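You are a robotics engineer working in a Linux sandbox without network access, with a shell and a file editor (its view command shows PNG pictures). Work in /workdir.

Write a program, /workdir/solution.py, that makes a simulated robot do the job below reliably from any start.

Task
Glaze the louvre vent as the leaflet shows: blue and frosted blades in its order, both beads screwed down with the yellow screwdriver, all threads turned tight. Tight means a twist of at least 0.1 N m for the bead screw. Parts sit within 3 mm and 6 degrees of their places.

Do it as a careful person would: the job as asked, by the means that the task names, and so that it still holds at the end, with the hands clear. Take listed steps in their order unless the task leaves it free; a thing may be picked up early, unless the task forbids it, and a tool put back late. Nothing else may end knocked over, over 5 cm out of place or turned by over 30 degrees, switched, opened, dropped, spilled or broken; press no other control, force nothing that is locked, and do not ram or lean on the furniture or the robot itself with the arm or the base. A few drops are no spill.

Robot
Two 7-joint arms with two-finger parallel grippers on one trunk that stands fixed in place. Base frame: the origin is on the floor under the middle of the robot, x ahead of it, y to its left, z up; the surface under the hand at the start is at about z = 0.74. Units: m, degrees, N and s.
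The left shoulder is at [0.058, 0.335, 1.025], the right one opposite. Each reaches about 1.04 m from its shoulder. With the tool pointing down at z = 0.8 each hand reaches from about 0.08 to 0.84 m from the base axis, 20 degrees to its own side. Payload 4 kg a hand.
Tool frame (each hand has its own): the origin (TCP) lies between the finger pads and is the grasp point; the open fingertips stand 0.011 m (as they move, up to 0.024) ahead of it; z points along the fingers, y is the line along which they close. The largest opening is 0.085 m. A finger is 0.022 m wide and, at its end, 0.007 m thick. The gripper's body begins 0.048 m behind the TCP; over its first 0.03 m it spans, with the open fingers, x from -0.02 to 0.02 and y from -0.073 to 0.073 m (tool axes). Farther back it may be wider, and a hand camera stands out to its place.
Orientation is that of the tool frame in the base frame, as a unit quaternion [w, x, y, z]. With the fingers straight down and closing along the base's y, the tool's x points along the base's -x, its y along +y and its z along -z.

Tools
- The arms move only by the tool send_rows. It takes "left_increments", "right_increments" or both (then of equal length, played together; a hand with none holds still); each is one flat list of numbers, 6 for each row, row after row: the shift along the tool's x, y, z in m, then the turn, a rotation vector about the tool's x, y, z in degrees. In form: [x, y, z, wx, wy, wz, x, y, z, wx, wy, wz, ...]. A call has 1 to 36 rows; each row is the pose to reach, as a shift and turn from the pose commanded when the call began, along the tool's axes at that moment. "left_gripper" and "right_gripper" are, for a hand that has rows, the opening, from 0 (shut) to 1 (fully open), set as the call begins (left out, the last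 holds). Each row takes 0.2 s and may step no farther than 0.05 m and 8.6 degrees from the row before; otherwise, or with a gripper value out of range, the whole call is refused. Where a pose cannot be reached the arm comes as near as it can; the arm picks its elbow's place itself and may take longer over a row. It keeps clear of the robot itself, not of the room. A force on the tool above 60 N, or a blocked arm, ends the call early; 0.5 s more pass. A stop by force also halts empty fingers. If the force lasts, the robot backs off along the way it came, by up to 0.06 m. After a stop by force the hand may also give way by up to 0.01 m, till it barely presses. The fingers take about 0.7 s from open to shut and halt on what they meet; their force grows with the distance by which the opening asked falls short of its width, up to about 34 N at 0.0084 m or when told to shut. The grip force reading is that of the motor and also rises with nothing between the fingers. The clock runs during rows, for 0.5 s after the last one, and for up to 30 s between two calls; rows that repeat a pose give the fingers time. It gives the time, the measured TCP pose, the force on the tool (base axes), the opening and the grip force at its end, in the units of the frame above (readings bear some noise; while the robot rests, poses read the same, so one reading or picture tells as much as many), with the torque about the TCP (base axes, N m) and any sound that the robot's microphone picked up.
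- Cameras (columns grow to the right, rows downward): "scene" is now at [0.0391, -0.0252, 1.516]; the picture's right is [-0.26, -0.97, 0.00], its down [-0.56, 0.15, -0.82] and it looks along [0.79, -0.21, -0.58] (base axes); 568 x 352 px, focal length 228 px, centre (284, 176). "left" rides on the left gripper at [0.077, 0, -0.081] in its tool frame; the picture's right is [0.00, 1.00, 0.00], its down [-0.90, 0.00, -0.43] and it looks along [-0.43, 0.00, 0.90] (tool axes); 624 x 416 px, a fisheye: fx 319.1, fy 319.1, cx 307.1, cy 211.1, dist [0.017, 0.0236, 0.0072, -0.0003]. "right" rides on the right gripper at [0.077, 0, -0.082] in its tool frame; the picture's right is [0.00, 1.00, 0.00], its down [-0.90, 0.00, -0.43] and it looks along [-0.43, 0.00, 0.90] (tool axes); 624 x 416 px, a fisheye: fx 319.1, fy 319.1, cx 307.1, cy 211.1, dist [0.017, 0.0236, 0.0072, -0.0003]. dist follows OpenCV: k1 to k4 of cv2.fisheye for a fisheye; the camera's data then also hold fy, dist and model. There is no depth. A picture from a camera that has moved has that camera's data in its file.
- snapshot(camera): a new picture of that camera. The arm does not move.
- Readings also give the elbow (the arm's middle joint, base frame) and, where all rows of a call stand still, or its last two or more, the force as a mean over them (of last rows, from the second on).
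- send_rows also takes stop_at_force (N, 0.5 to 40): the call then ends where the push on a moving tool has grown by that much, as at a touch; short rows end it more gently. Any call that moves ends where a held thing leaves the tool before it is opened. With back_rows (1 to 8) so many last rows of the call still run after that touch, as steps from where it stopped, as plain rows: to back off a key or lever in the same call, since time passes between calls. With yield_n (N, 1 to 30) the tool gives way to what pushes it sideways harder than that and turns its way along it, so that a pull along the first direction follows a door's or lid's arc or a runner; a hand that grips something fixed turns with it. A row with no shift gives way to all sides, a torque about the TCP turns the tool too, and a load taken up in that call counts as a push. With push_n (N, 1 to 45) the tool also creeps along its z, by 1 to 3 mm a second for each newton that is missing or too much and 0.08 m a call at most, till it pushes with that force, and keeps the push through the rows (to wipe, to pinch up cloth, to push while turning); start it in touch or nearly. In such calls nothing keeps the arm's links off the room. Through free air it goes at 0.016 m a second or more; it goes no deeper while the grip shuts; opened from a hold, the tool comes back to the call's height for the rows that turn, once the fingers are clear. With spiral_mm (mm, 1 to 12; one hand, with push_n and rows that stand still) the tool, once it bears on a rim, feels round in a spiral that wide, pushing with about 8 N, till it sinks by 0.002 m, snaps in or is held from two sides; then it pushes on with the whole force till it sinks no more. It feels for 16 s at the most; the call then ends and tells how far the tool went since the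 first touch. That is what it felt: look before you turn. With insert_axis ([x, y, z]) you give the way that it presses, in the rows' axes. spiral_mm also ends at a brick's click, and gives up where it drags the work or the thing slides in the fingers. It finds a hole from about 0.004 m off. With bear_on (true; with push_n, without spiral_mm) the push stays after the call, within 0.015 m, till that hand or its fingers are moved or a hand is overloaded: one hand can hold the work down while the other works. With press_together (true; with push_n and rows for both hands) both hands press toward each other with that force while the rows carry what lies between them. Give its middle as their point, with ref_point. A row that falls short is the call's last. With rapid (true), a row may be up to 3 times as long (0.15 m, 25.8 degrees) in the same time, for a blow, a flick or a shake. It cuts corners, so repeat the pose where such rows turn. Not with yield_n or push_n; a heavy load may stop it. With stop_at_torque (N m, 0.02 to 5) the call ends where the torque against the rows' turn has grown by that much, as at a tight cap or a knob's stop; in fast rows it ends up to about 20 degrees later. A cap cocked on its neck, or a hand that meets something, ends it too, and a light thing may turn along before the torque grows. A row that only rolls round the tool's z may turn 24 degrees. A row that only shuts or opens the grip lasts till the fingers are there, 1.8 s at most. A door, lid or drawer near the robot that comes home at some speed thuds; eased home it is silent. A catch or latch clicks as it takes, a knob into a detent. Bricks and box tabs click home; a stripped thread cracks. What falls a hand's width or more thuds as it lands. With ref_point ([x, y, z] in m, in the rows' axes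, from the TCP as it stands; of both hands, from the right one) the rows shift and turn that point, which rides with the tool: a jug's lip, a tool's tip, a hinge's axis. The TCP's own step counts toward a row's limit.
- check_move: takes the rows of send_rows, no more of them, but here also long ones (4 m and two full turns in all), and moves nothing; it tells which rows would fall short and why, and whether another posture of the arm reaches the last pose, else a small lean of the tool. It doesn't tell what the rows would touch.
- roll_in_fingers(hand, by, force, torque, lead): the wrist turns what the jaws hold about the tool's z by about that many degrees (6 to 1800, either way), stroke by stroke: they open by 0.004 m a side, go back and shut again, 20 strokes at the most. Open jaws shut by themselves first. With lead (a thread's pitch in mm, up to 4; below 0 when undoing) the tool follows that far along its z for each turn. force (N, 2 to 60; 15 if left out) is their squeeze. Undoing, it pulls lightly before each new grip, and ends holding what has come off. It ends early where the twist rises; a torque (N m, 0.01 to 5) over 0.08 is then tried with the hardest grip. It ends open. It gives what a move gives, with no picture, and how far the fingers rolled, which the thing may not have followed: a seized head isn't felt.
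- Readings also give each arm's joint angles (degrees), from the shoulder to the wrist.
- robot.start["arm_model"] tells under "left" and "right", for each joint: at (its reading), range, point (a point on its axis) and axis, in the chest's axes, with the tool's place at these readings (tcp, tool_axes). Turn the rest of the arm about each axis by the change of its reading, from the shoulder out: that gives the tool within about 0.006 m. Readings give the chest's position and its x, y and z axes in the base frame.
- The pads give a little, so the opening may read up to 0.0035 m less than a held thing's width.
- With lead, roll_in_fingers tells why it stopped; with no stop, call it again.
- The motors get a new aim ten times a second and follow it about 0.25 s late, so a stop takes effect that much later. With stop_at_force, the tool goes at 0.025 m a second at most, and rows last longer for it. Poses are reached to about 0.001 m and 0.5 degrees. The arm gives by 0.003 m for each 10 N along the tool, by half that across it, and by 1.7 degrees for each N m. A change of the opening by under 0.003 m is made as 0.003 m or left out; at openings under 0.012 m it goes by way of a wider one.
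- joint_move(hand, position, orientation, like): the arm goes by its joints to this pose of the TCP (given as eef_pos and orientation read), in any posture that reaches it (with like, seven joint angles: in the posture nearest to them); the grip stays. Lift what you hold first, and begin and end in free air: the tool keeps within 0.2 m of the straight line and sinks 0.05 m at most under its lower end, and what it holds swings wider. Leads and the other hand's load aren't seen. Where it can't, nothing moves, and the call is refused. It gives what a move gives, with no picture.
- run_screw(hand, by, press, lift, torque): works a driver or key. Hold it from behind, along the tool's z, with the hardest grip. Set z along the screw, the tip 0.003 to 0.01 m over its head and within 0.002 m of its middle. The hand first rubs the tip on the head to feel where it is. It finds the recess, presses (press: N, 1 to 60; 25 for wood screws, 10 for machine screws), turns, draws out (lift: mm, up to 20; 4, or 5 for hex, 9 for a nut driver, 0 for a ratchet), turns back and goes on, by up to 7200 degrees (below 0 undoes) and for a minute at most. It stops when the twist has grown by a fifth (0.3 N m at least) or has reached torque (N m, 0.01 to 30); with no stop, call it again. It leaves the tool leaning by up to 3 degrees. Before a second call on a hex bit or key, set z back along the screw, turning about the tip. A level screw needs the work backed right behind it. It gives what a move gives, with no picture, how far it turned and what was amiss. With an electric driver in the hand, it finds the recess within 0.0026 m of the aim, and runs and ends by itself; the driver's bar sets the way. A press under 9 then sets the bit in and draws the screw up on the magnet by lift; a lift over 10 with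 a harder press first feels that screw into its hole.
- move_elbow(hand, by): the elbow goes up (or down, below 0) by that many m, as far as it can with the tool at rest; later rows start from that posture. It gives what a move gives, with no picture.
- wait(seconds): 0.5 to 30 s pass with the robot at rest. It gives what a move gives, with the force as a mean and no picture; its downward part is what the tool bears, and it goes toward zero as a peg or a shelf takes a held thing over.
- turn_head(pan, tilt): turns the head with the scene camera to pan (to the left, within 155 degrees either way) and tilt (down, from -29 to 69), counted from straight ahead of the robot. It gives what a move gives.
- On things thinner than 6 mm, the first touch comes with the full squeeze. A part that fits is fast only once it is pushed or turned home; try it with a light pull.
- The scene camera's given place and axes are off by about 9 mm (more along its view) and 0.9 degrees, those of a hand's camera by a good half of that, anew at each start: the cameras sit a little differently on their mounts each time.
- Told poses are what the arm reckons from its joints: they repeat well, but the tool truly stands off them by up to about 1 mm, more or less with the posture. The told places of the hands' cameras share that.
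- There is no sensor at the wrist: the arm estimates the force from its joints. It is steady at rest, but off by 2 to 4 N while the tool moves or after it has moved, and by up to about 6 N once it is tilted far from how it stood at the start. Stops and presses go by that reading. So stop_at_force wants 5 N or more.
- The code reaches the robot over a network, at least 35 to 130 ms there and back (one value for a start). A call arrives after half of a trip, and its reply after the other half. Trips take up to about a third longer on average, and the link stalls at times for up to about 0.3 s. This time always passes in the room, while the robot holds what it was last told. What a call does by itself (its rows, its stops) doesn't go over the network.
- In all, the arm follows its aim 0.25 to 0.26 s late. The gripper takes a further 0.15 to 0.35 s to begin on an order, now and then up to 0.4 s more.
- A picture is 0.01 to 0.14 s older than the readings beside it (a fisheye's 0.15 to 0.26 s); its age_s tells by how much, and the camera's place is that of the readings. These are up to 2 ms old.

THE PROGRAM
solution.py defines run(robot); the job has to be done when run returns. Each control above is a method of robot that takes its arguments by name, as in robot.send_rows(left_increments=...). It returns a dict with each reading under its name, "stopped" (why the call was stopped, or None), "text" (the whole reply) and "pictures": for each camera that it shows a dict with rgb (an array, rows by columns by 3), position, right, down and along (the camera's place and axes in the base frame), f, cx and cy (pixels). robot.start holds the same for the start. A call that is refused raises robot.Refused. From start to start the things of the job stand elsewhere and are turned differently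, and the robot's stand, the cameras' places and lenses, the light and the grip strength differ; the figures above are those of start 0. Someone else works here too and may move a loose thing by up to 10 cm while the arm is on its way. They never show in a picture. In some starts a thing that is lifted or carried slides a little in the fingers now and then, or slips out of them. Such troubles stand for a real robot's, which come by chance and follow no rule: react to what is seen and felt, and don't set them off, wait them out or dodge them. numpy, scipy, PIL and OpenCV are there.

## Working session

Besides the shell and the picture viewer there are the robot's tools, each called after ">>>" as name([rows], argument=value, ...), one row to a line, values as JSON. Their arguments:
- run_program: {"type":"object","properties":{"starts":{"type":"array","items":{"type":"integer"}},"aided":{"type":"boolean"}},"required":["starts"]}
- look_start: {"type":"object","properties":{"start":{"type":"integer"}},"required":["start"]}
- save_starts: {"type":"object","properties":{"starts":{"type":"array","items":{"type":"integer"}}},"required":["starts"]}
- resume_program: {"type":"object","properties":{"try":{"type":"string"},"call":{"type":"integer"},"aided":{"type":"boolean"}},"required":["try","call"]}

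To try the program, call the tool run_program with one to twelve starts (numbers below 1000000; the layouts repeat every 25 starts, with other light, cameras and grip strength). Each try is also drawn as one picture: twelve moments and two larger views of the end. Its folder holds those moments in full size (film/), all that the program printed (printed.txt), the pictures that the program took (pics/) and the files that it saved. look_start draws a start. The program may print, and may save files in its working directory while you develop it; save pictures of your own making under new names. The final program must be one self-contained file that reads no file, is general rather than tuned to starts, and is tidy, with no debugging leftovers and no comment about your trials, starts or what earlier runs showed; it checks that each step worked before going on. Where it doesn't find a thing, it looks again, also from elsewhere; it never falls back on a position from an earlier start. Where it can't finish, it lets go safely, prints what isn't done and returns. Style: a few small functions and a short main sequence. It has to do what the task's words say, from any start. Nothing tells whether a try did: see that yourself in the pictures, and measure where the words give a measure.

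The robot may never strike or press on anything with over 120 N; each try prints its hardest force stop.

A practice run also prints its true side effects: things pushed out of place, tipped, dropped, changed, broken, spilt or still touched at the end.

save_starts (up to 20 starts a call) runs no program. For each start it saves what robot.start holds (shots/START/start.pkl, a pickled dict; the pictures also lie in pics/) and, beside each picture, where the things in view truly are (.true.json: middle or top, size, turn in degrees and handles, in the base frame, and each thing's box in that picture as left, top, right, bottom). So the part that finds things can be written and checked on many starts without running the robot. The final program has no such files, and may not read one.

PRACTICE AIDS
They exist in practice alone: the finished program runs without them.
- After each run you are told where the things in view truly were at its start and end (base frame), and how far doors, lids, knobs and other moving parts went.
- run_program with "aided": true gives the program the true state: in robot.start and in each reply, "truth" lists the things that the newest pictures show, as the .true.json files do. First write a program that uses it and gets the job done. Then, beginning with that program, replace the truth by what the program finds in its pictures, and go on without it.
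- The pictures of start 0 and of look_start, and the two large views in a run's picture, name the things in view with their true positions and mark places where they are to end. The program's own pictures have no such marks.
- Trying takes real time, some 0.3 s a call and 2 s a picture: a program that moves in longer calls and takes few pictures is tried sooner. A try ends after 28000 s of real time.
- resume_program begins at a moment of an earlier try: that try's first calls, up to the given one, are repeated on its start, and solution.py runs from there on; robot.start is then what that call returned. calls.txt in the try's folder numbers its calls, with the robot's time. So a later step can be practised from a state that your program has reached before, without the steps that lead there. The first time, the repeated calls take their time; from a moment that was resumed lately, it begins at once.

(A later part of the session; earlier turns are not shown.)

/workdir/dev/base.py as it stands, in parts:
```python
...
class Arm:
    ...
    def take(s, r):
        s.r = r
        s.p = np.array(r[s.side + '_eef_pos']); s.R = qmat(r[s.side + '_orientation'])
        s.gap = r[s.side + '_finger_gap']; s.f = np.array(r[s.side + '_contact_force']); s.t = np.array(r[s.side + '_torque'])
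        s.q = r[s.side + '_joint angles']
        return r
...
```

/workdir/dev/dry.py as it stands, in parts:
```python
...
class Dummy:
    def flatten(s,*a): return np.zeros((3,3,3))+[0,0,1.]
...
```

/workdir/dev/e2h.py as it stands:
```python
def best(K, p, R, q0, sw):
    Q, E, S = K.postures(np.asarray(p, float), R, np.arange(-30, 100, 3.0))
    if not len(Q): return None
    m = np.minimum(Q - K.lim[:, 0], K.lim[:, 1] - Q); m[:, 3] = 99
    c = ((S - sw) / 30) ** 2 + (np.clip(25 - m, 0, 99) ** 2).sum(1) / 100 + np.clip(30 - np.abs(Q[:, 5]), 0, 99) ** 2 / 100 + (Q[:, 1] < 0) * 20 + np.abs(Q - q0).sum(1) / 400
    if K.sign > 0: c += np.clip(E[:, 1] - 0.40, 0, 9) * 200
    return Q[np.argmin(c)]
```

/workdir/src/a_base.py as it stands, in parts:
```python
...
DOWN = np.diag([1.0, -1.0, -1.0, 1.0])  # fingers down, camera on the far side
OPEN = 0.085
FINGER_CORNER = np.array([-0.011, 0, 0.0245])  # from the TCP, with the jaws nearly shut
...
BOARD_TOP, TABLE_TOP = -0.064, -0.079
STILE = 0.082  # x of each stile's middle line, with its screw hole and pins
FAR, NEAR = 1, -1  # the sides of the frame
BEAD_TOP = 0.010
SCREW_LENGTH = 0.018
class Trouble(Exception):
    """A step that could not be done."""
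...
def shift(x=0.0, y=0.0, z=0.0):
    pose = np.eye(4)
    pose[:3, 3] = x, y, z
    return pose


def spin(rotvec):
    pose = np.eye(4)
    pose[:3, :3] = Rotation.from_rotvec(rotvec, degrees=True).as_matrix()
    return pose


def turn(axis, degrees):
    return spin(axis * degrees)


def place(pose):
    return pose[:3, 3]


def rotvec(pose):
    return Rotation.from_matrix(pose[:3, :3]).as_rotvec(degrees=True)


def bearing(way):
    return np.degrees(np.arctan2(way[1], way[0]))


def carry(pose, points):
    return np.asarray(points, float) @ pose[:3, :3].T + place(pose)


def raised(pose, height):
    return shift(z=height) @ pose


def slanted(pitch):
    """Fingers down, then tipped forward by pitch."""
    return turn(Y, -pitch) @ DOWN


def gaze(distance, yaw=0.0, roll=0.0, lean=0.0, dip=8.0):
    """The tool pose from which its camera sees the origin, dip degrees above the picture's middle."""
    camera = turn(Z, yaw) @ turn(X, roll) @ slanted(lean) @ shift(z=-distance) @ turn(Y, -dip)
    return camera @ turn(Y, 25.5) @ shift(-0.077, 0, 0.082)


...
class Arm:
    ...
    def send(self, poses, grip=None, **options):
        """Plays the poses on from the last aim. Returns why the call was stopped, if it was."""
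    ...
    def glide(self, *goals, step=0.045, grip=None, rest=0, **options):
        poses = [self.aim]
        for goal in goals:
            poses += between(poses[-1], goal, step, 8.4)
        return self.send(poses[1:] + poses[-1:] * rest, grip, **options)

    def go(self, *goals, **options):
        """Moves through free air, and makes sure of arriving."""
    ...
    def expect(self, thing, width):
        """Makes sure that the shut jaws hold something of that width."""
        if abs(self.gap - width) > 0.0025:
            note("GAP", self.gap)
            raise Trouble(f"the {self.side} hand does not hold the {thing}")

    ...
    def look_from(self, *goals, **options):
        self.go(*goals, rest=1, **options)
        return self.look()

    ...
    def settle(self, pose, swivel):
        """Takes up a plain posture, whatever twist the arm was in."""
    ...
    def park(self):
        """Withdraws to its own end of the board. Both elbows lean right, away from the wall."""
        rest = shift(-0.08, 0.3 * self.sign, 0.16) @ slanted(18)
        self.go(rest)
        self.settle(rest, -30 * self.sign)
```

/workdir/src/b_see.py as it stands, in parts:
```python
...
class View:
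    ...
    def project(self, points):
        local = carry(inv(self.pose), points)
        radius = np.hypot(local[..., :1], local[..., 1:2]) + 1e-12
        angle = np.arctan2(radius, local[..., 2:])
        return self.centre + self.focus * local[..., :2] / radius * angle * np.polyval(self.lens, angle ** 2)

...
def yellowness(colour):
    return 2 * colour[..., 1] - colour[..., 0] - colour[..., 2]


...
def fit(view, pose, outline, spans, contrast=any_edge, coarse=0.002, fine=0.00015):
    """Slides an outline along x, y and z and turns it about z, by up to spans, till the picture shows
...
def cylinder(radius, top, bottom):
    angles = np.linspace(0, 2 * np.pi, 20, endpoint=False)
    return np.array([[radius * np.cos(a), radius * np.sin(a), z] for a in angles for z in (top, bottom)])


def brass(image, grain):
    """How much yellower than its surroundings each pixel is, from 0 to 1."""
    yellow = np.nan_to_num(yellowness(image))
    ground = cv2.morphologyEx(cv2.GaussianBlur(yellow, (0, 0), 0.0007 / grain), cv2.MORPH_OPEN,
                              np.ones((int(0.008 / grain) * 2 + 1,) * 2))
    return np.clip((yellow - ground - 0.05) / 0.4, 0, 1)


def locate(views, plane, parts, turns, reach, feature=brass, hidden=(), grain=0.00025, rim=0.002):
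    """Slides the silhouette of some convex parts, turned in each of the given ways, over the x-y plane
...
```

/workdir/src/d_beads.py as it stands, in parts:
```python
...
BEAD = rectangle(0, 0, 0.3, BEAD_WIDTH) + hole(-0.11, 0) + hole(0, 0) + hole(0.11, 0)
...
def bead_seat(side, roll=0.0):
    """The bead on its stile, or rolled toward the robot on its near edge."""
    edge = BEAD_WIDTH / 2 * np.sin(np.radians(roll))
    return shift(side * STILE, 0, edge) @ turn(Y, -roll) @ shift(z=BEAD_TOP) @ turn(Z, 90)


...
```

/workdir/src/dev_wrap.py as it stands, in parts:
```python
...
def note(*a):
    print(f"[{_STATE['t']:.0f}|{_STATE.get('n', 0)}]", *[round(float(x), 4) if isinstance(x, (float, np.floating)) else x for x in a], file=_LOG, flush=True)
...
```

View /workdir/pics/b.png

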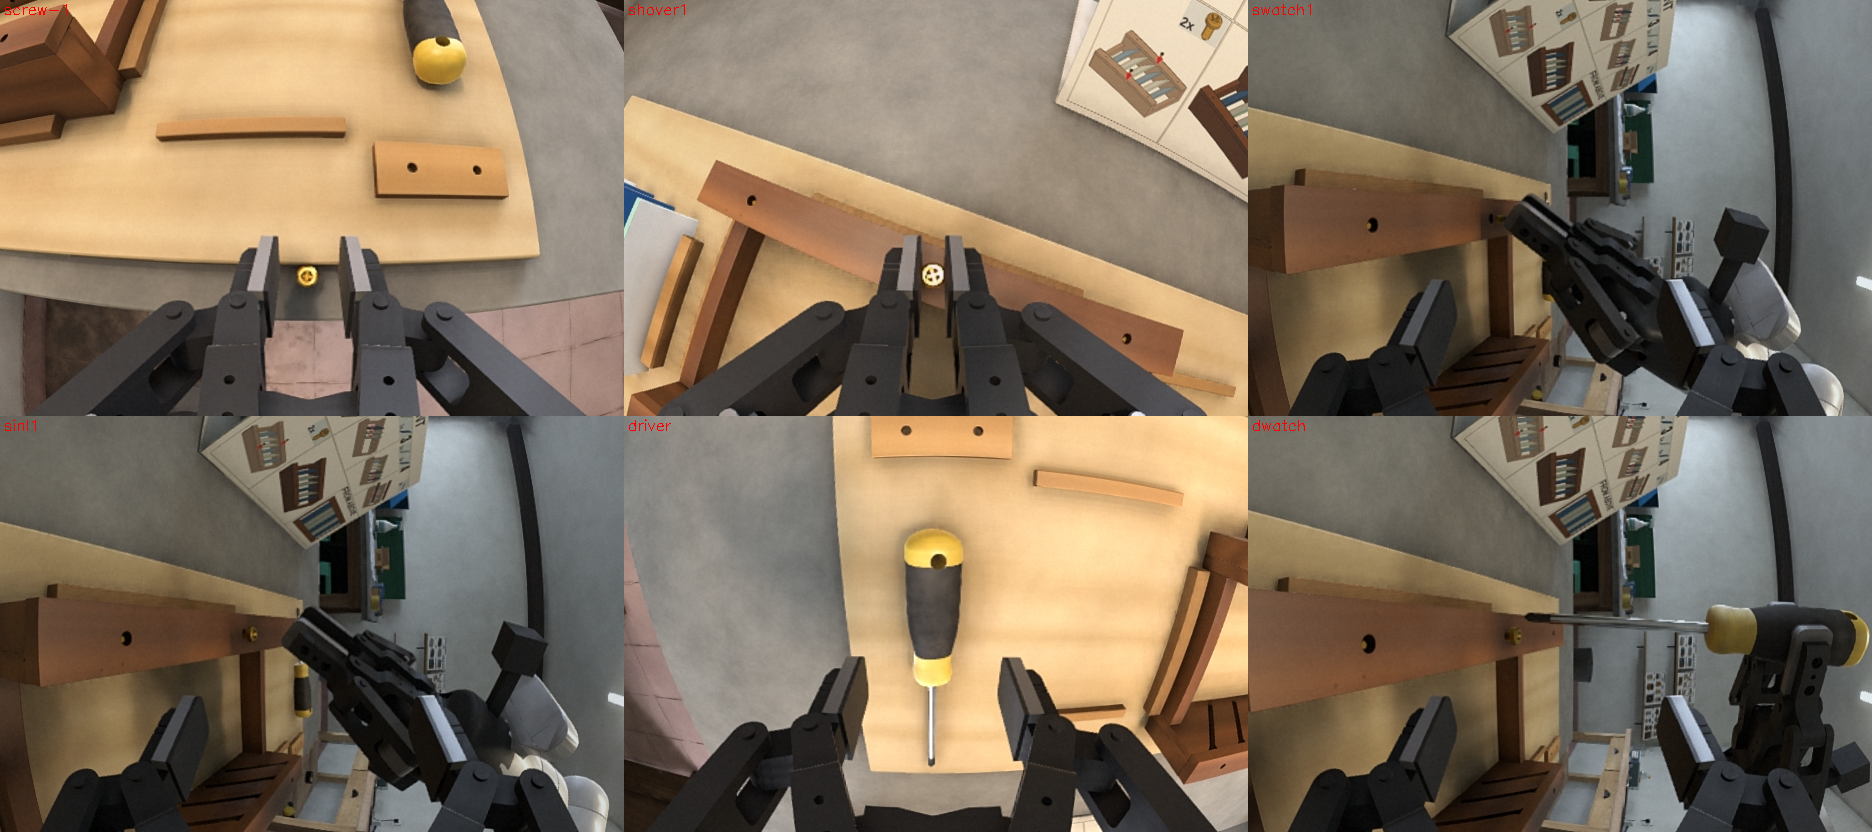

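```bash
cd /workdir; grep -n "def err" -A4 dev/base.py; cut -c1-150 runs/016_start0/printed.txt | head -45; cut -c1-260 runs/015_start0/printed.txt | sed -n '1,8p;18,24p'
```

```text
63:    def err(s):
64-        return np.round((s.p - s.cp) * 1000, 1), np.round(np.degrees(Rot.from_matrix(s.R @ s.cR.T).as_rotvec()), 2)
65-    def log(s, n):
66-        f = lambda v, k=1, d=1: ','.join(f'{x * k:.{d}f}' for x in v)
67-        print(n, s.side[0], f"t{s.r['time']:.0f} p", f(s.p, 1000), 'e', f(s.err()[0]), f'g{s.gap * 1000:.1f} F', f(s.f), 'T', f(s.t, 1, 2), 'q', f(s.q, 1, 0), 'el', f(s.r[s.side + '_elbow'], 1, 2))
dict_keys(['stopped', 'text', 'taken', 'truth', 'pictures']) [{'name': 'bead screw', 'centre': [0.802, -0.051, 0.825], 'size': [0.011, 0.011, 0.018], 
0 (-0.1,-1.2,-4.6 F6 Tz0.05 ez0.07)
    (2.5,0.3,-4.5 F6 Tz-0.28 ez0.15) [(0.825, [139.0])] []
    (1.8,-0.6,-4.8 F4 Tz-0.04 ez0.24) [(0.825, [116.0])] []
    (1.0,-0.6,-4.7 F4 Tz-0.36 ez0.01) [(0.825, [91.0])] []
    (0.0,-0.9,-4.8 F5 Tz0.18 ez0.00) [(0.825, [67.0])] []
1 (0.6,1.9,-1.8 F6 Tz0.15 ez0.09)
    (2.8,1.1,-2.3 F8 Tz-0.17 ez0.15) [(0.824, [46.0])] []
    (2.1,-0.0,-2.3 F8 Tz-0.36 ez0.31) [(0.824, [24.0])] []
    (1.5,-0.7,-2.1 F6 Tz-0.39 ez-0.15) [(0.824, [-1.0])] []
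    (-0.8,-0.1,-4.6 F6 Tz0.00 ez0.06) [(0.824, [-24.0])] []
2 (0.4,-0.7,-4.9 F4 Tz-0.10 ez-0.17)
    (2.3,-0.1,-4.9 F6 Tz-0.13 ez0.04) [(0.824, [-41.0])] []
    (1.5,-1.1,-4.7 F5 Tz-0.39 ez-0.11) [(0.824, [-65.0])] []
    (0.2,-1.7,-4.9 F6 Tz-0.27 ez0.09) [(0.824, [-89.0])] []
    (-0.5,-1.5,-4.8 F6 Tz-0.23 ez-0.18) [(0.824, [-113.0])] []
3 (1.0,0.3,-4.5 F4 Tz0.19 ez0.10)
    (1.8,0.2,-4.3 F4 Tz-0.20 ez0.14) [(0.824, [-131.0])] []
    (0.9,-0.6,-4.5 F6 Tz-0.21 ez0.16) [(0.824, [-153.0])] []
    (-0.3,-1.1,-4.4 F6 Tz0.10 ez0.58) [(0.824, [-176.0])] []
    (-0.8,0.3,-4.2 F7 Tz0.56 ez1.15) [(0.824, [161.0])] []
4 (-0.1,0.5,-4.5 F6 Tz0.14 ez0.02)
    (-0.3,1.0,-4.5 F8 Tz0.37 ez1.41) [(0.824, [145.0])] []
    (-1.3,1.7,-5.1 F6 Tz0.79 ez1.80) [(0.824, [125.0])] []
    (-1.5,0.1,-5.3 F4 Tz0.04 ez0.56) [(0.824, [124.0])] []
    (-1.8,1.3,-5.9 F4 Tz0.40 ez1.06) [(0.824, [124.0])] []
5 (-0.8,1.0,-5.1 F10 Tz0.21 ez-0.07)
    (-0.9,0.4,-7.0 F10 Tz-0.11 ez0.49) [(0.824, [124.0])] []
    (-2.6,1.3,-8.7 F8 Tz0.01 ez0.80) [(0.824, [124.0])] []
    (-3.8,3.5,-9.9 F6 Tz0.53 ez1.94) [(0.824, [123.0])] []
    (-1.8,1.9,-11.1 F6 Tz0.52 ez0.88) [(0.824, [122.0])] []
6 (1.2,0.8,1.8 F17 Tz-0.13 ez0.36)
    (2.6,0.8,1.5 F17 Tz-0.01 ez0.28) [(0.835, [122.0])] []
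    (1.9,0.5,1.1 F15 Tz-0.40 ez-0.06) [(0.835, [122.0])] []
    (1.3,-0.1,0.9 F17 Tz-0.32 ez-0.22) [(0.835, [122.0])] []
    (0.2,0.9,0.7 F15 Tz-0.02 ez-0.09) [(0.835, [122.0])] []
[y30 H10.4 d0.0,6.6 inn0.2,1.5]
[y0 H9.4 d-0.6,7.4 inn-0.2,0.9]
[A H9.2 d-2.0,3.6 inn-2.4,-0.3]
[B H9.2 d-0.4,4.8 inn-0.6,0.4] [-156.4945   -1.5325   22.8196  801.9009  -50.7928  835.8305    0.1507    0.0212   -0.0296]
0 t150 (0.4,-0.4,-2.1 F5 Tz-0.13 ez-0.21)(-0.6,-0.7,-3.2 F6 Tz-0.15 ez0.09)[A0 H9.2 d-0.2,4.0 inn0.1,1.1][B0 H8.8 d0.6,5.2 inn0.9,1.6] [-155.9   -1.8   22.5  801.9  -50.7  835.6]
1 t160 (0.4,-0.5,-3.2 F8 Tz-0.22 ez-0.14)(-0.7,-1.1,-3.6 F7 Tz-0.20 ez-0.17)[A1 H9.0 d-0.2,3.6 inn-0.3,0.2][B1 H8.6 d0.8,5.4 inn0.6,2.1] [-155.3   -2.4   22.   801.7  -50.8  835.5]
2 t169 (0.4,1.9,-0.4 F10 Tz-0.13 ez0.04)(-0.9,-1.0,-3.9 F6 Tz0.05 ez-0.25)[A2 H8.8 d-0.4,5.0 inn-0.1,1.8][B2 H8.8 d1.8,4.2 inn2.1,0.7] [-154.6   -3.2   21.7  801.9  -50.6  835.2]
3 t179 (0.7,-0.6,-3.9 F6 Tz0.06 ez0.22)(-0.3,-1.5,-3.9 F7 Tz-0.23 ez-0.01)[A3 H8.6 d-0.6,4.4 inn-0.0,0.9][B3 H8.4 d1.4,5.0 inn1.4,1.2] [-154.1   -3.9   21.2  801.9  -50.6  835. ]
13 t278 (0.2,-0.7,-4.5 F6 Tz-0.10 ez0.02)(-2.0,-1.0,-4.8 F5 Tz-0.20 ez-0.00)[A13 H7.0 d-0.4,4.8 inn-1.0,0.9][B13 H6.8 d1.4,4.2 inn1.0,0.9] [-148.6  -10.9   21.9  801.7  -50.4  833.2]
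14 t289 (0.3,1.1,-1.8 F7 Tz-0.03 ez-0.08)(0.3,-1.0,-2.3 F6 Tz-0.21 ez-0.23)[A14 H7.0 d-1.6,5.8 inn-1.6,2.2][B14 H6.6 d0.6,5.0 inn0.3,1.2] [-147.9  -10.8   23.5  801.6  -50.4  832.9]
15 t299 (-0.3,0.3,-1.9 F7 Tz0.16 ez0.03)(-0.4,-0.9,-3.7 F8 Tz-0.37 ez0.00)[A15 H6.6 d0.2,5.4 inn-0.1,1.1][B15 H6.8 d0.8,4.8 inn0.3,1.1] [-147.4  -10.5   23.6  801.6  -50.4  832.8]
16 t309 (0.5,-0.7,-3.8 F6 Tz0.07 ez-0.03)(-0.9,-1.0,-4.9 F5 Tz-0.14 ez-0.27)[A16 H6.4 d-0.6,5.4 inn-0.5,1.8][B16 H6.6 d2.0,4.6 inn1.5,0.6] [-146.8  -11.    23.7  801.6  -50.4  832.5]
17 t320 (-0.5,-0.0,-1.8 F7 Tz0.06 ez-0.26)(-0.9,-0.5,-3.7 F7 Tz-0.15 ez-0.36)[A17 H6.4 d0.2,5.2 inn-0.2,1.8][B17 H6.6 d0.6,5.4 inn1.1,0.9] [-146.1  -11.1   23.8  801.6  -50.3  832.3]
18 t330 (-0.5,-0.2,-1.8 F7 Tz0.08 ez0.13)(-0.6,-0.3,-3.6 F6 Tz-0.15 ez-0.02)[A18 H6.6 d0.8,5.4 inn0.1,1.0][B18 H6.6 d0.4,4.4 inn0.2,0.5] [-145.8  -10.6   23.8  801.6  -50.3  832.2]
19 t341 (-0.2,0.6,-1.8 F7 Tz0.17 ez0.04)(-0.7,-0.1,-4.0 F5 Tz0.01 ez-0.10)[A19 H6.6 d0.4,6.0 inn-0.2,1.7][B19 H6.6 d0.8,4.4 inn0.3,1.1] [-145.2  -10.1   24.2  801.6  -50.3  832. ]
```

```bash
cd /workdir/src; cat > e_screws.py <<'E'
# ---------------------------------------------------------------- screws
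# A screw's axes: at the middle of its head's top, z from its tip to its head.

HEAD_WIDTH = 0.0105
HEAD, SHANK = cylinder(HEAD_WIDTH / 2, 0, -0.004), cylinder(0.0023, -0.004, -SCREW_LENGTH)
STANDING, LYING = shift(z=SCREW_LENGTH), shift(0.009, 0, 0.006) @ turn(Y, 78)
STANDING_GRIP = shift(-0.0015, 0, -0.0075) @ slanted(38) @ shift(*-FINGER_CORNER)
LYING_GRIP = shift(0.0036, 0, -0.0064) @ slanted(78) @ shift(*-FINGER_CORNER)
UPRIGHT = turn(X, -90)  # a screw or the driver in an upright plane
FIXTURES = [(shift(-0.025, 0, BOARD_TOP), 0.165, 0.42), (shift(z=BEAD_TOP), 0.11, 0.164),  # top, half sizes
            (shift(-0.141, -0.355, -0.052), 0.015, 0.04), (shift(-0.116, -0.246, -0.056), 0.005, 0.054),
            (shift(0.061, -0.246, -0.056), 0.005, 0.054), (shift(-0.025, 0.3, -0.04), 0.09, 0.11)]


def screw_seat(side, proud=0.008):
    return shift(side * STILE, 0, BEAD_TOP + proud)


def stands(screw):
    return screw[2, 2] > 0.7


def brass_spots(view, middle, grain=0.0007):
    """Where the picture shows brass things of a screw's size, other than in the beads."""
    steps = np.arange(-0.2, 0.2, grain)
    mask = np.uint8(brass(view.flatten(middle, steps, steps), grain) > 0.35)
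    mask = cv2.morphologyEx(cv2.morphologyEx(mask, cv2.MORPH_OPEN, np.ones((3, 3))), cv2.MORPH_CLOSE, np.ones((7, 7)))
    _, _, sizes, centres = cv2.connectedComponentsWithStats(mask)
    beads = view.project([place(screw_seat(side)) for side in (FAR, NEAR)])
    for size, centre in zip(sizes * grain, centres * grain + steps[0]):
        spot = carry(middle, [*centre, 0])
        if 4e-5 < size[4] * grain < 3e-4 and size[2:4].max() < 0.035 and norm(beads - view.project(spot), axis=1).min() > 20:
            yield spot


def loose_screws(right):
    """Searches the board and the table round it, and looks at each screw from two sides."""
    for x, y in ((-0.13, -0.13), (-0.11, -0.38), (-0.14, -0.26), (0.03, -0.3), (-0.1, -0.52), (-0.14, 0.08), (0.03, -0.48)):
        middle = shift(x, y, BOARD_TOP + 0.008)
        for spot in brass_spots(right.look_from(middle @ gaze(0.22, lean=8), grip=OPEN), middle):
            views = [right.look_from(shift(*spot) @ gaze(0.21, roll=roll, lean=8)) for roll in (-18, 18)]
            ways = [STANDING] + [turn(Z, yaw) @ LYING for yaw in range(0, 360, 10)]
            fits = [locate(views, shift(*spot[:2], floor), [HEAD, SHANK], ways, 0.016) for floor in (BOARD_TOP, TABLE_TOP)]
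            screw, score = max(fits, key=lambda found: found[1])
            note("screw", spot, [round(float(f[1]), 2) for f in fits], place(screw), screw[:3, 2])
            if score > 0.35:
                yield screw


def find_screw(right, side):
    """A loose screw. For the far bead, one that stands is best."""
    lying = None
    for screw in loose_screws(right):
        if side == NEAR or stands(screw):
            return screw
        lying = screw
    if lying is None:
        raise Trouble("no screw is in sight")
    return lying


def clearance(tool, boxes):
    """How far the slightly open fingers stay from the boxes."""
    fingers = [(x, side * y, z) for x in np.linspace(-0.011, 0.011, 5) for side in (-1, 1)
               for y, z in ((0.011, 0.024), (0.018, 0.024), (0.02, 0.012), (0.022, 0), (0.028, -0.015))]
    local = [(carry(inv(top) @ tool, fingers), half) for top, *half in boxes]
    return min(np.maximum((np.abs(points[:, :2]) - half).max(axis=1), points[:, 2]).min() for points, half in local)


def pick_screw(right, screw, boxes):
    """Lifts the screw by its head. Returns the tool's pose on it."""
    grip, rest, yaws = (STANDING_GRIP, STANDING, [0]) if stands(screw) else (LYING_GRIP, LYING, range(-9, 10, 3))
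    if stands(screw):
        ways = [screw @ turn(Z, yaw) for yaw in sorted(range(90, -91, -15), key=abs)]
        screw = max(ways, key=lambda way: min(clearance(way @ grip, boxes), 0.003))
        right.go(raised(screw @ grip, 0.12), grip=0.022)
    else:
        right.settle(raised(screw @ grip, 0.17), 30)
    view = right.look_from(raised(screw @ grip, 0.035), grip=0.022)
    screw, score = locate([view], screw @ inv(rest), [HEAD, SHANK], [turn(Z, yaw) @ rest for yaw in yaws], 0.005)
    note("screw near", score, place(screw), bearing(screw[:, 0]), clearance(screw @ grip, boxes), right.joints)
    if score < 0.3:
        raise Trouble("the screw is no longer where it was")
    right.go(raised(screw @ grip, 0.02))
    right.glide(screw @ grip, step=0.004, stop_at_force=5)
    right.take("screw", HEAD_WIDTH)
    right.lift(0.06 - screw[2, 3])
    return grip


def watch(left, side, yaw=0):
    """The left camera's view along the bead, and the upright plane through the screw's hole that faces it."""
    hole_top = screw_seat(side, 0)
    view = left.look_from(hole_top @ turn(Z, yaw) @ shift(-0.04, 0.088, 0.065) @ turn(X, -70) @ slanted(25), grip=0.03)
    return view, hole_top @ turn(Z, bearing(place(hole_top) - place(view.pose)) - 90) @ turn(X, 90)


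def find_head(view, plane):
    """The top of the head of the screw in the hole, in the plane's axes."""
    head, score = locate([view], plane @ shift(y=0.006), [HEAD], [UPRIGHT], 0.006, hidden=[cylinder(0.003, 0.02, -0.02)], grain=0.0002)
    note("head", score, place(inv(plane) @ head)) if score < 0.4 else None
    if score < 0.15:
        raise Trouble("the screw is not in its hole")
    return place(inv(plane) @ head)


def aim_screw(left, right, side, screw, grip):
    """Corrects the pose for the held screw: the right camera shows it along the bead, the left one across."""
    bead, score = fit(right.look_from(screw @ grip), bead_seat(side), BEAD, (0.004, 0.004, 0.002, 1), red_edge)
    view, plane = watch(left, side)
    seen, seen_score = fit(view, bead_seat(side), BEAD, (0, 0.004, 0.003, 1), red_edge)
    tip, tip_score = locate([view], plane @ shift(y=screw[2, 3] - BEAD_TOP - SCREW_LENGTH), [cylinder(0.0023, 0.008, 0)], [UPRIGHT], 0.006,
                            hidden=[cylinder(0.006, 0.02, 0.008)], grain=0.0002)
    note("aim", score, place(bead), seen_score, place(seen), tip_score, place(tip), right.joints, left.joints)
    right.expect("screw", HEAD_WIDTH)
    if min(score, seen_score) < 0.3 or tip_score < 0.15:
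        raise Trouble("the screw and its hole cannot be made out")
    return shift(seen[0, 3] - tip[0, 3], bead[1, 3], BEAD_TOP - tip[2, 3]) @ screw


def insert_screw(left, right, side, grip):
    hover = screw_seat(side, SCREW_LENGTH + 0.006) @ turn(Z, bearing(place(screw_seat(side)) - right.shoulder))
    if grip is LYING_GRIP:
        right.settle(raised(hover @ grip, 0.08), 30)
    right.go(raised(hover @ grip, 0.03))
    mouth = aim_screw(left, right, side, hover, grip) @ grip
    for dx, dy in ((0, 0), (0, 0.0012), (0, -0.0012), (0.0012, 0), (-0.0012, 0), (0, 0.0024), (0, -0.0024)):
        right.go(shift(dx, dy, 0.004) @ mouth)
        right.glide(shift(dx, dy, -0.008) @ mouth, step=0.002, stop_at_force=5)
        note("screw down", place(right.pose) - place(mouth), right.gap)
        if right.pose[2, 3] < mouth[2, 3] - 0.005:
            break
    else:
        raise Trouble("the screw does not go into its hole")
    right.grip(0.02)
    right.go(raised(right.pose, 0.05), step=0.02)
    head = find_head(*watch(left, side))
    note("screw in", head)
    left.park()
    if abs(head[0]) > 0.004 or head[1] > 0.0115:
        raise Trouble("the screw does not stand in its hole")
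    if grip is LYING_GRIP:
        right.settle(shift(-0.12, -0.1, 0.16) @ slanted(30), 30)


def fit_screw(left, right, side):
    """A screw that lies can be stood up only at the near bead; from there it can be moved on."""
    boxes = FIXTURES + [(find_driver(right) @ shift(0.02, 0, 0.016), 0.055, 0.017)]
    grip = pick_screw(right, find_screw(right, side), boxes)
    if side == FAR and grip is LYING_GRIP:
        insert_screw(left, right, NEAR, grip)
        grip = pick_screw(right, screw_seat(NEAR), [(shift(z=BEAD_TOP), 0.11, 0.164)])
    insert_screw(left, right, side, grip)


E
cat > f_driver.py <<'E'
# ---------------------------------------------------------------- screwdriver
# Its axes: in the thick of the handle, x toward the tip.

DRIVER_LENGTH, HANDLE_WIDTH = 0.169, 0.0335
YELLOW_PARTS = [carry(turn(Y, 90), np.vstack(rings)) for rings in (
    (cylinder(0.016, -0.018, -0.026), cylinder(0.009, -0.034, -0.034)), (cylinder(0.012, 0.044, 0.067),))]
POINT = np.vstack([cylinder(0.0006, 0, 0), cylinder(0.0025, 0.0036, 0.012)])
DRIVER_GRIP = shift(z=0.011) @ turn(Z, 180) @ DOWN
HOLD = place(inv(DRIVER_GRIP))  # where the jaws meet the handle's axis, from the TCP
STROKE, PRESS, TIGHT = 46.5, 0.006, 0.3


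def yellow(image, grain):
    shade = yellowness(image)
    return np.nan_to_num(np.clip((shade - np.nanmedian(shade) - 0.1) / 0.4, 0, 1))


def find_driver(right):
    for x, y in ((-0.03, -0.36), (-0.1, -0.27), (-0.03, -0.48)):
        middle = shift(x, y, BOARD_TOP + 0.015)
        view = right.look_from(middle @ gaze(0.3, lean=10), grip=OPEN)
        driver, score = locate([view], middle, YELLOW_PARTS, [turn(Z, yaw) for yaw in range(-60, 61, 4)], 0.14,
                               yellow, grain=0.001, rim=0.004)
        note("driver", score, place(driver), bearing(driver[:, 0]))
        if score > 0.55:
            return driver
    raise Trouble("the screwdriver is nowhere in sight")


def pick_driver(right):
    """Takes the handle from above and stands the driver up. Returns where it lay."""
    driver = find_driver(right)
    right.settle(raised(driver @ DRIVER_GRIP, 0.16), 30)
    view = right.look_from(raised(driver @ DRIVER_GRIP, 0.09), grip=0.06)
    driver, score = locate([view], driver, YELLOW_PARTS, [turn(Z, yaw) for yaw in np.arange(-4, 4.1, 0.5)], 0.012,
                           yellow, grain=0.0005, rim=0.003)
    note("driver near", score, place(driver), bearing(driver[:, 0]), right.joints)
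    if score < 0.55:
        raise Trouble("the screwdriver is no longer where it was")
    right.go(raised(driver @ DRIVER_GRIP, 0.035))
    right.glide(driver @ DRIVER_GRIP, step=0.012)
    right.take("screwdriver", HANDLE_WIDTH)
    right.lift(0.1)
    return driver


class Bit:
    """The driver's tip over one screw. The handle creeps in the jaws, so a Kalman filter keeps track of the
    tip in the hand, of the screw's head, and of the extra offset that the arm has at the end of a stroke."""

    def __init__(self, right, side, tip):
        self.right, head = right, place(screw_seat(side))
        self.heading = bearing(head - right.shoulder)
        self.state = np.r_[tip, head, 0, 0, 0]
        self.doubt = np.diag(np.square([4, 8, 8, 3, 3, 2, 1, 1, 1]) * 1e-6)

    @property
    def tip(self):
        return self.state[:3]

    def pose(self, angle, height, press=0.0):
        """The tool's pose with the driver upright and its tip at that height over the head. A press also
        allows for how the arm gives under it."""
        shaft = carry(slanted(90), self.tip - HOLD)
        tool = turn(Z, self.heading + angle) @ spin(np.degrees(np.cross(shaft / norm(shaft), -Z))) @ slanted(90)
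        give = carry(turn(Z, self.heading), carry(turn(Z, angle), X) * 0.17 + X * 0.13) + Z
        point = self.state[3:6] - self.state[6:] * (STROKE - angle) / (2 * STROKE) + height * Z - press * give
        return shift(*point) @ tool @ shift(*-self.tip)

    def swing(self, start, end, height, press=0.0, rest=0):
        angles = np.linspace(start, end, int(abs(end - start) / 8) + 2)[1:]
        stopped = self.right.send([self.pose(angle, height, press) for angle in [*angles, *[end] * rest]])
        if stopped:
            raise Trouble(stopped)

    def observe(self, view, plane, late=0, reach=0.005):
        """Takes in how the tip stands to the head in a picture. Returns the height of the head."""
        self.right.expect("screwdriver", HANDLE_WIDTH, 0.005)
        head, tool = find_head(view, plane), self.right.pose
        line_of_sight = place(inv(plane) @ view.pose)
        ways = plane[:3, 0], Z - plane[:3, 2] * line_of_sight[1] / line_of_sight[2]
        rows = np.array([np.r_[way @ tool[:3, :3], -way, way * late] for way in ways])
        expected = rows @ self.state + np.array(ways) @ place(tool)
        guess = plane @ shift(*head[:2] + expected)
        tip, score = locate([view], guess, [POINT], [UPRIGHT], reach, lambda image, _: -image[..., 0], grain=0.0002)
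        surprise = place(inv(guess) @ tip)[:2]
        note("see", score, head[:2] * 1000, expected * 1000, surprise * 1000, np.round(self.state * 1000, 1))
        if score < 0.15:
            raise Trouble("the screwdriver's tip cannot be made out")
        gain = self.doubt @ rows.T @ inv(rows @ self.doubt @ rows.T + np.diag([0.0004, 0.001]) ** 2)
        self.state += gain @ surprise
        self.doubt -= gain @ rows @ self.doubt
        return head[1]

    def twist(self):
        """The mean of what the arm feels (it reads low while turning) and of what its lag tells."""
        lag = rotvec(self.right.pose @ inv(self.right.aim))[2]
        self.log.append(round(float((self.right.torque[2] + 0.2 + lag / 1.7) / 2), 2))
        return (self.right.torque[2] + 0.2 + lag / 1.7) / 2

    def stroke(self):
        """Sets the tip into the head, turns and draws it out again. Returns the angle that it came to and whether the
        screw was tight there."""
        self.log = []
        self.right.send([self.pose(STROKE, 0.002), self.pose(STROKE, -0.003), self.pose(STROKE, -0.003, PRESS)])
        angle, twists = STROKE, [0]
        while angle > -STROKE and not (tight := twists[-1] > 2 * TIGHT or min(twists[-2:]) > TIGHT):
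            step = min(7.75 if twists[-1] > TIGHT else 23.25, angle + STROKE)
            self.swing(angle, angle - step, -0.003, PRESS)
            angle -= step
            twists.append(self.twist())
        return angle, twists


E
echo
```

```text
(no output)
```

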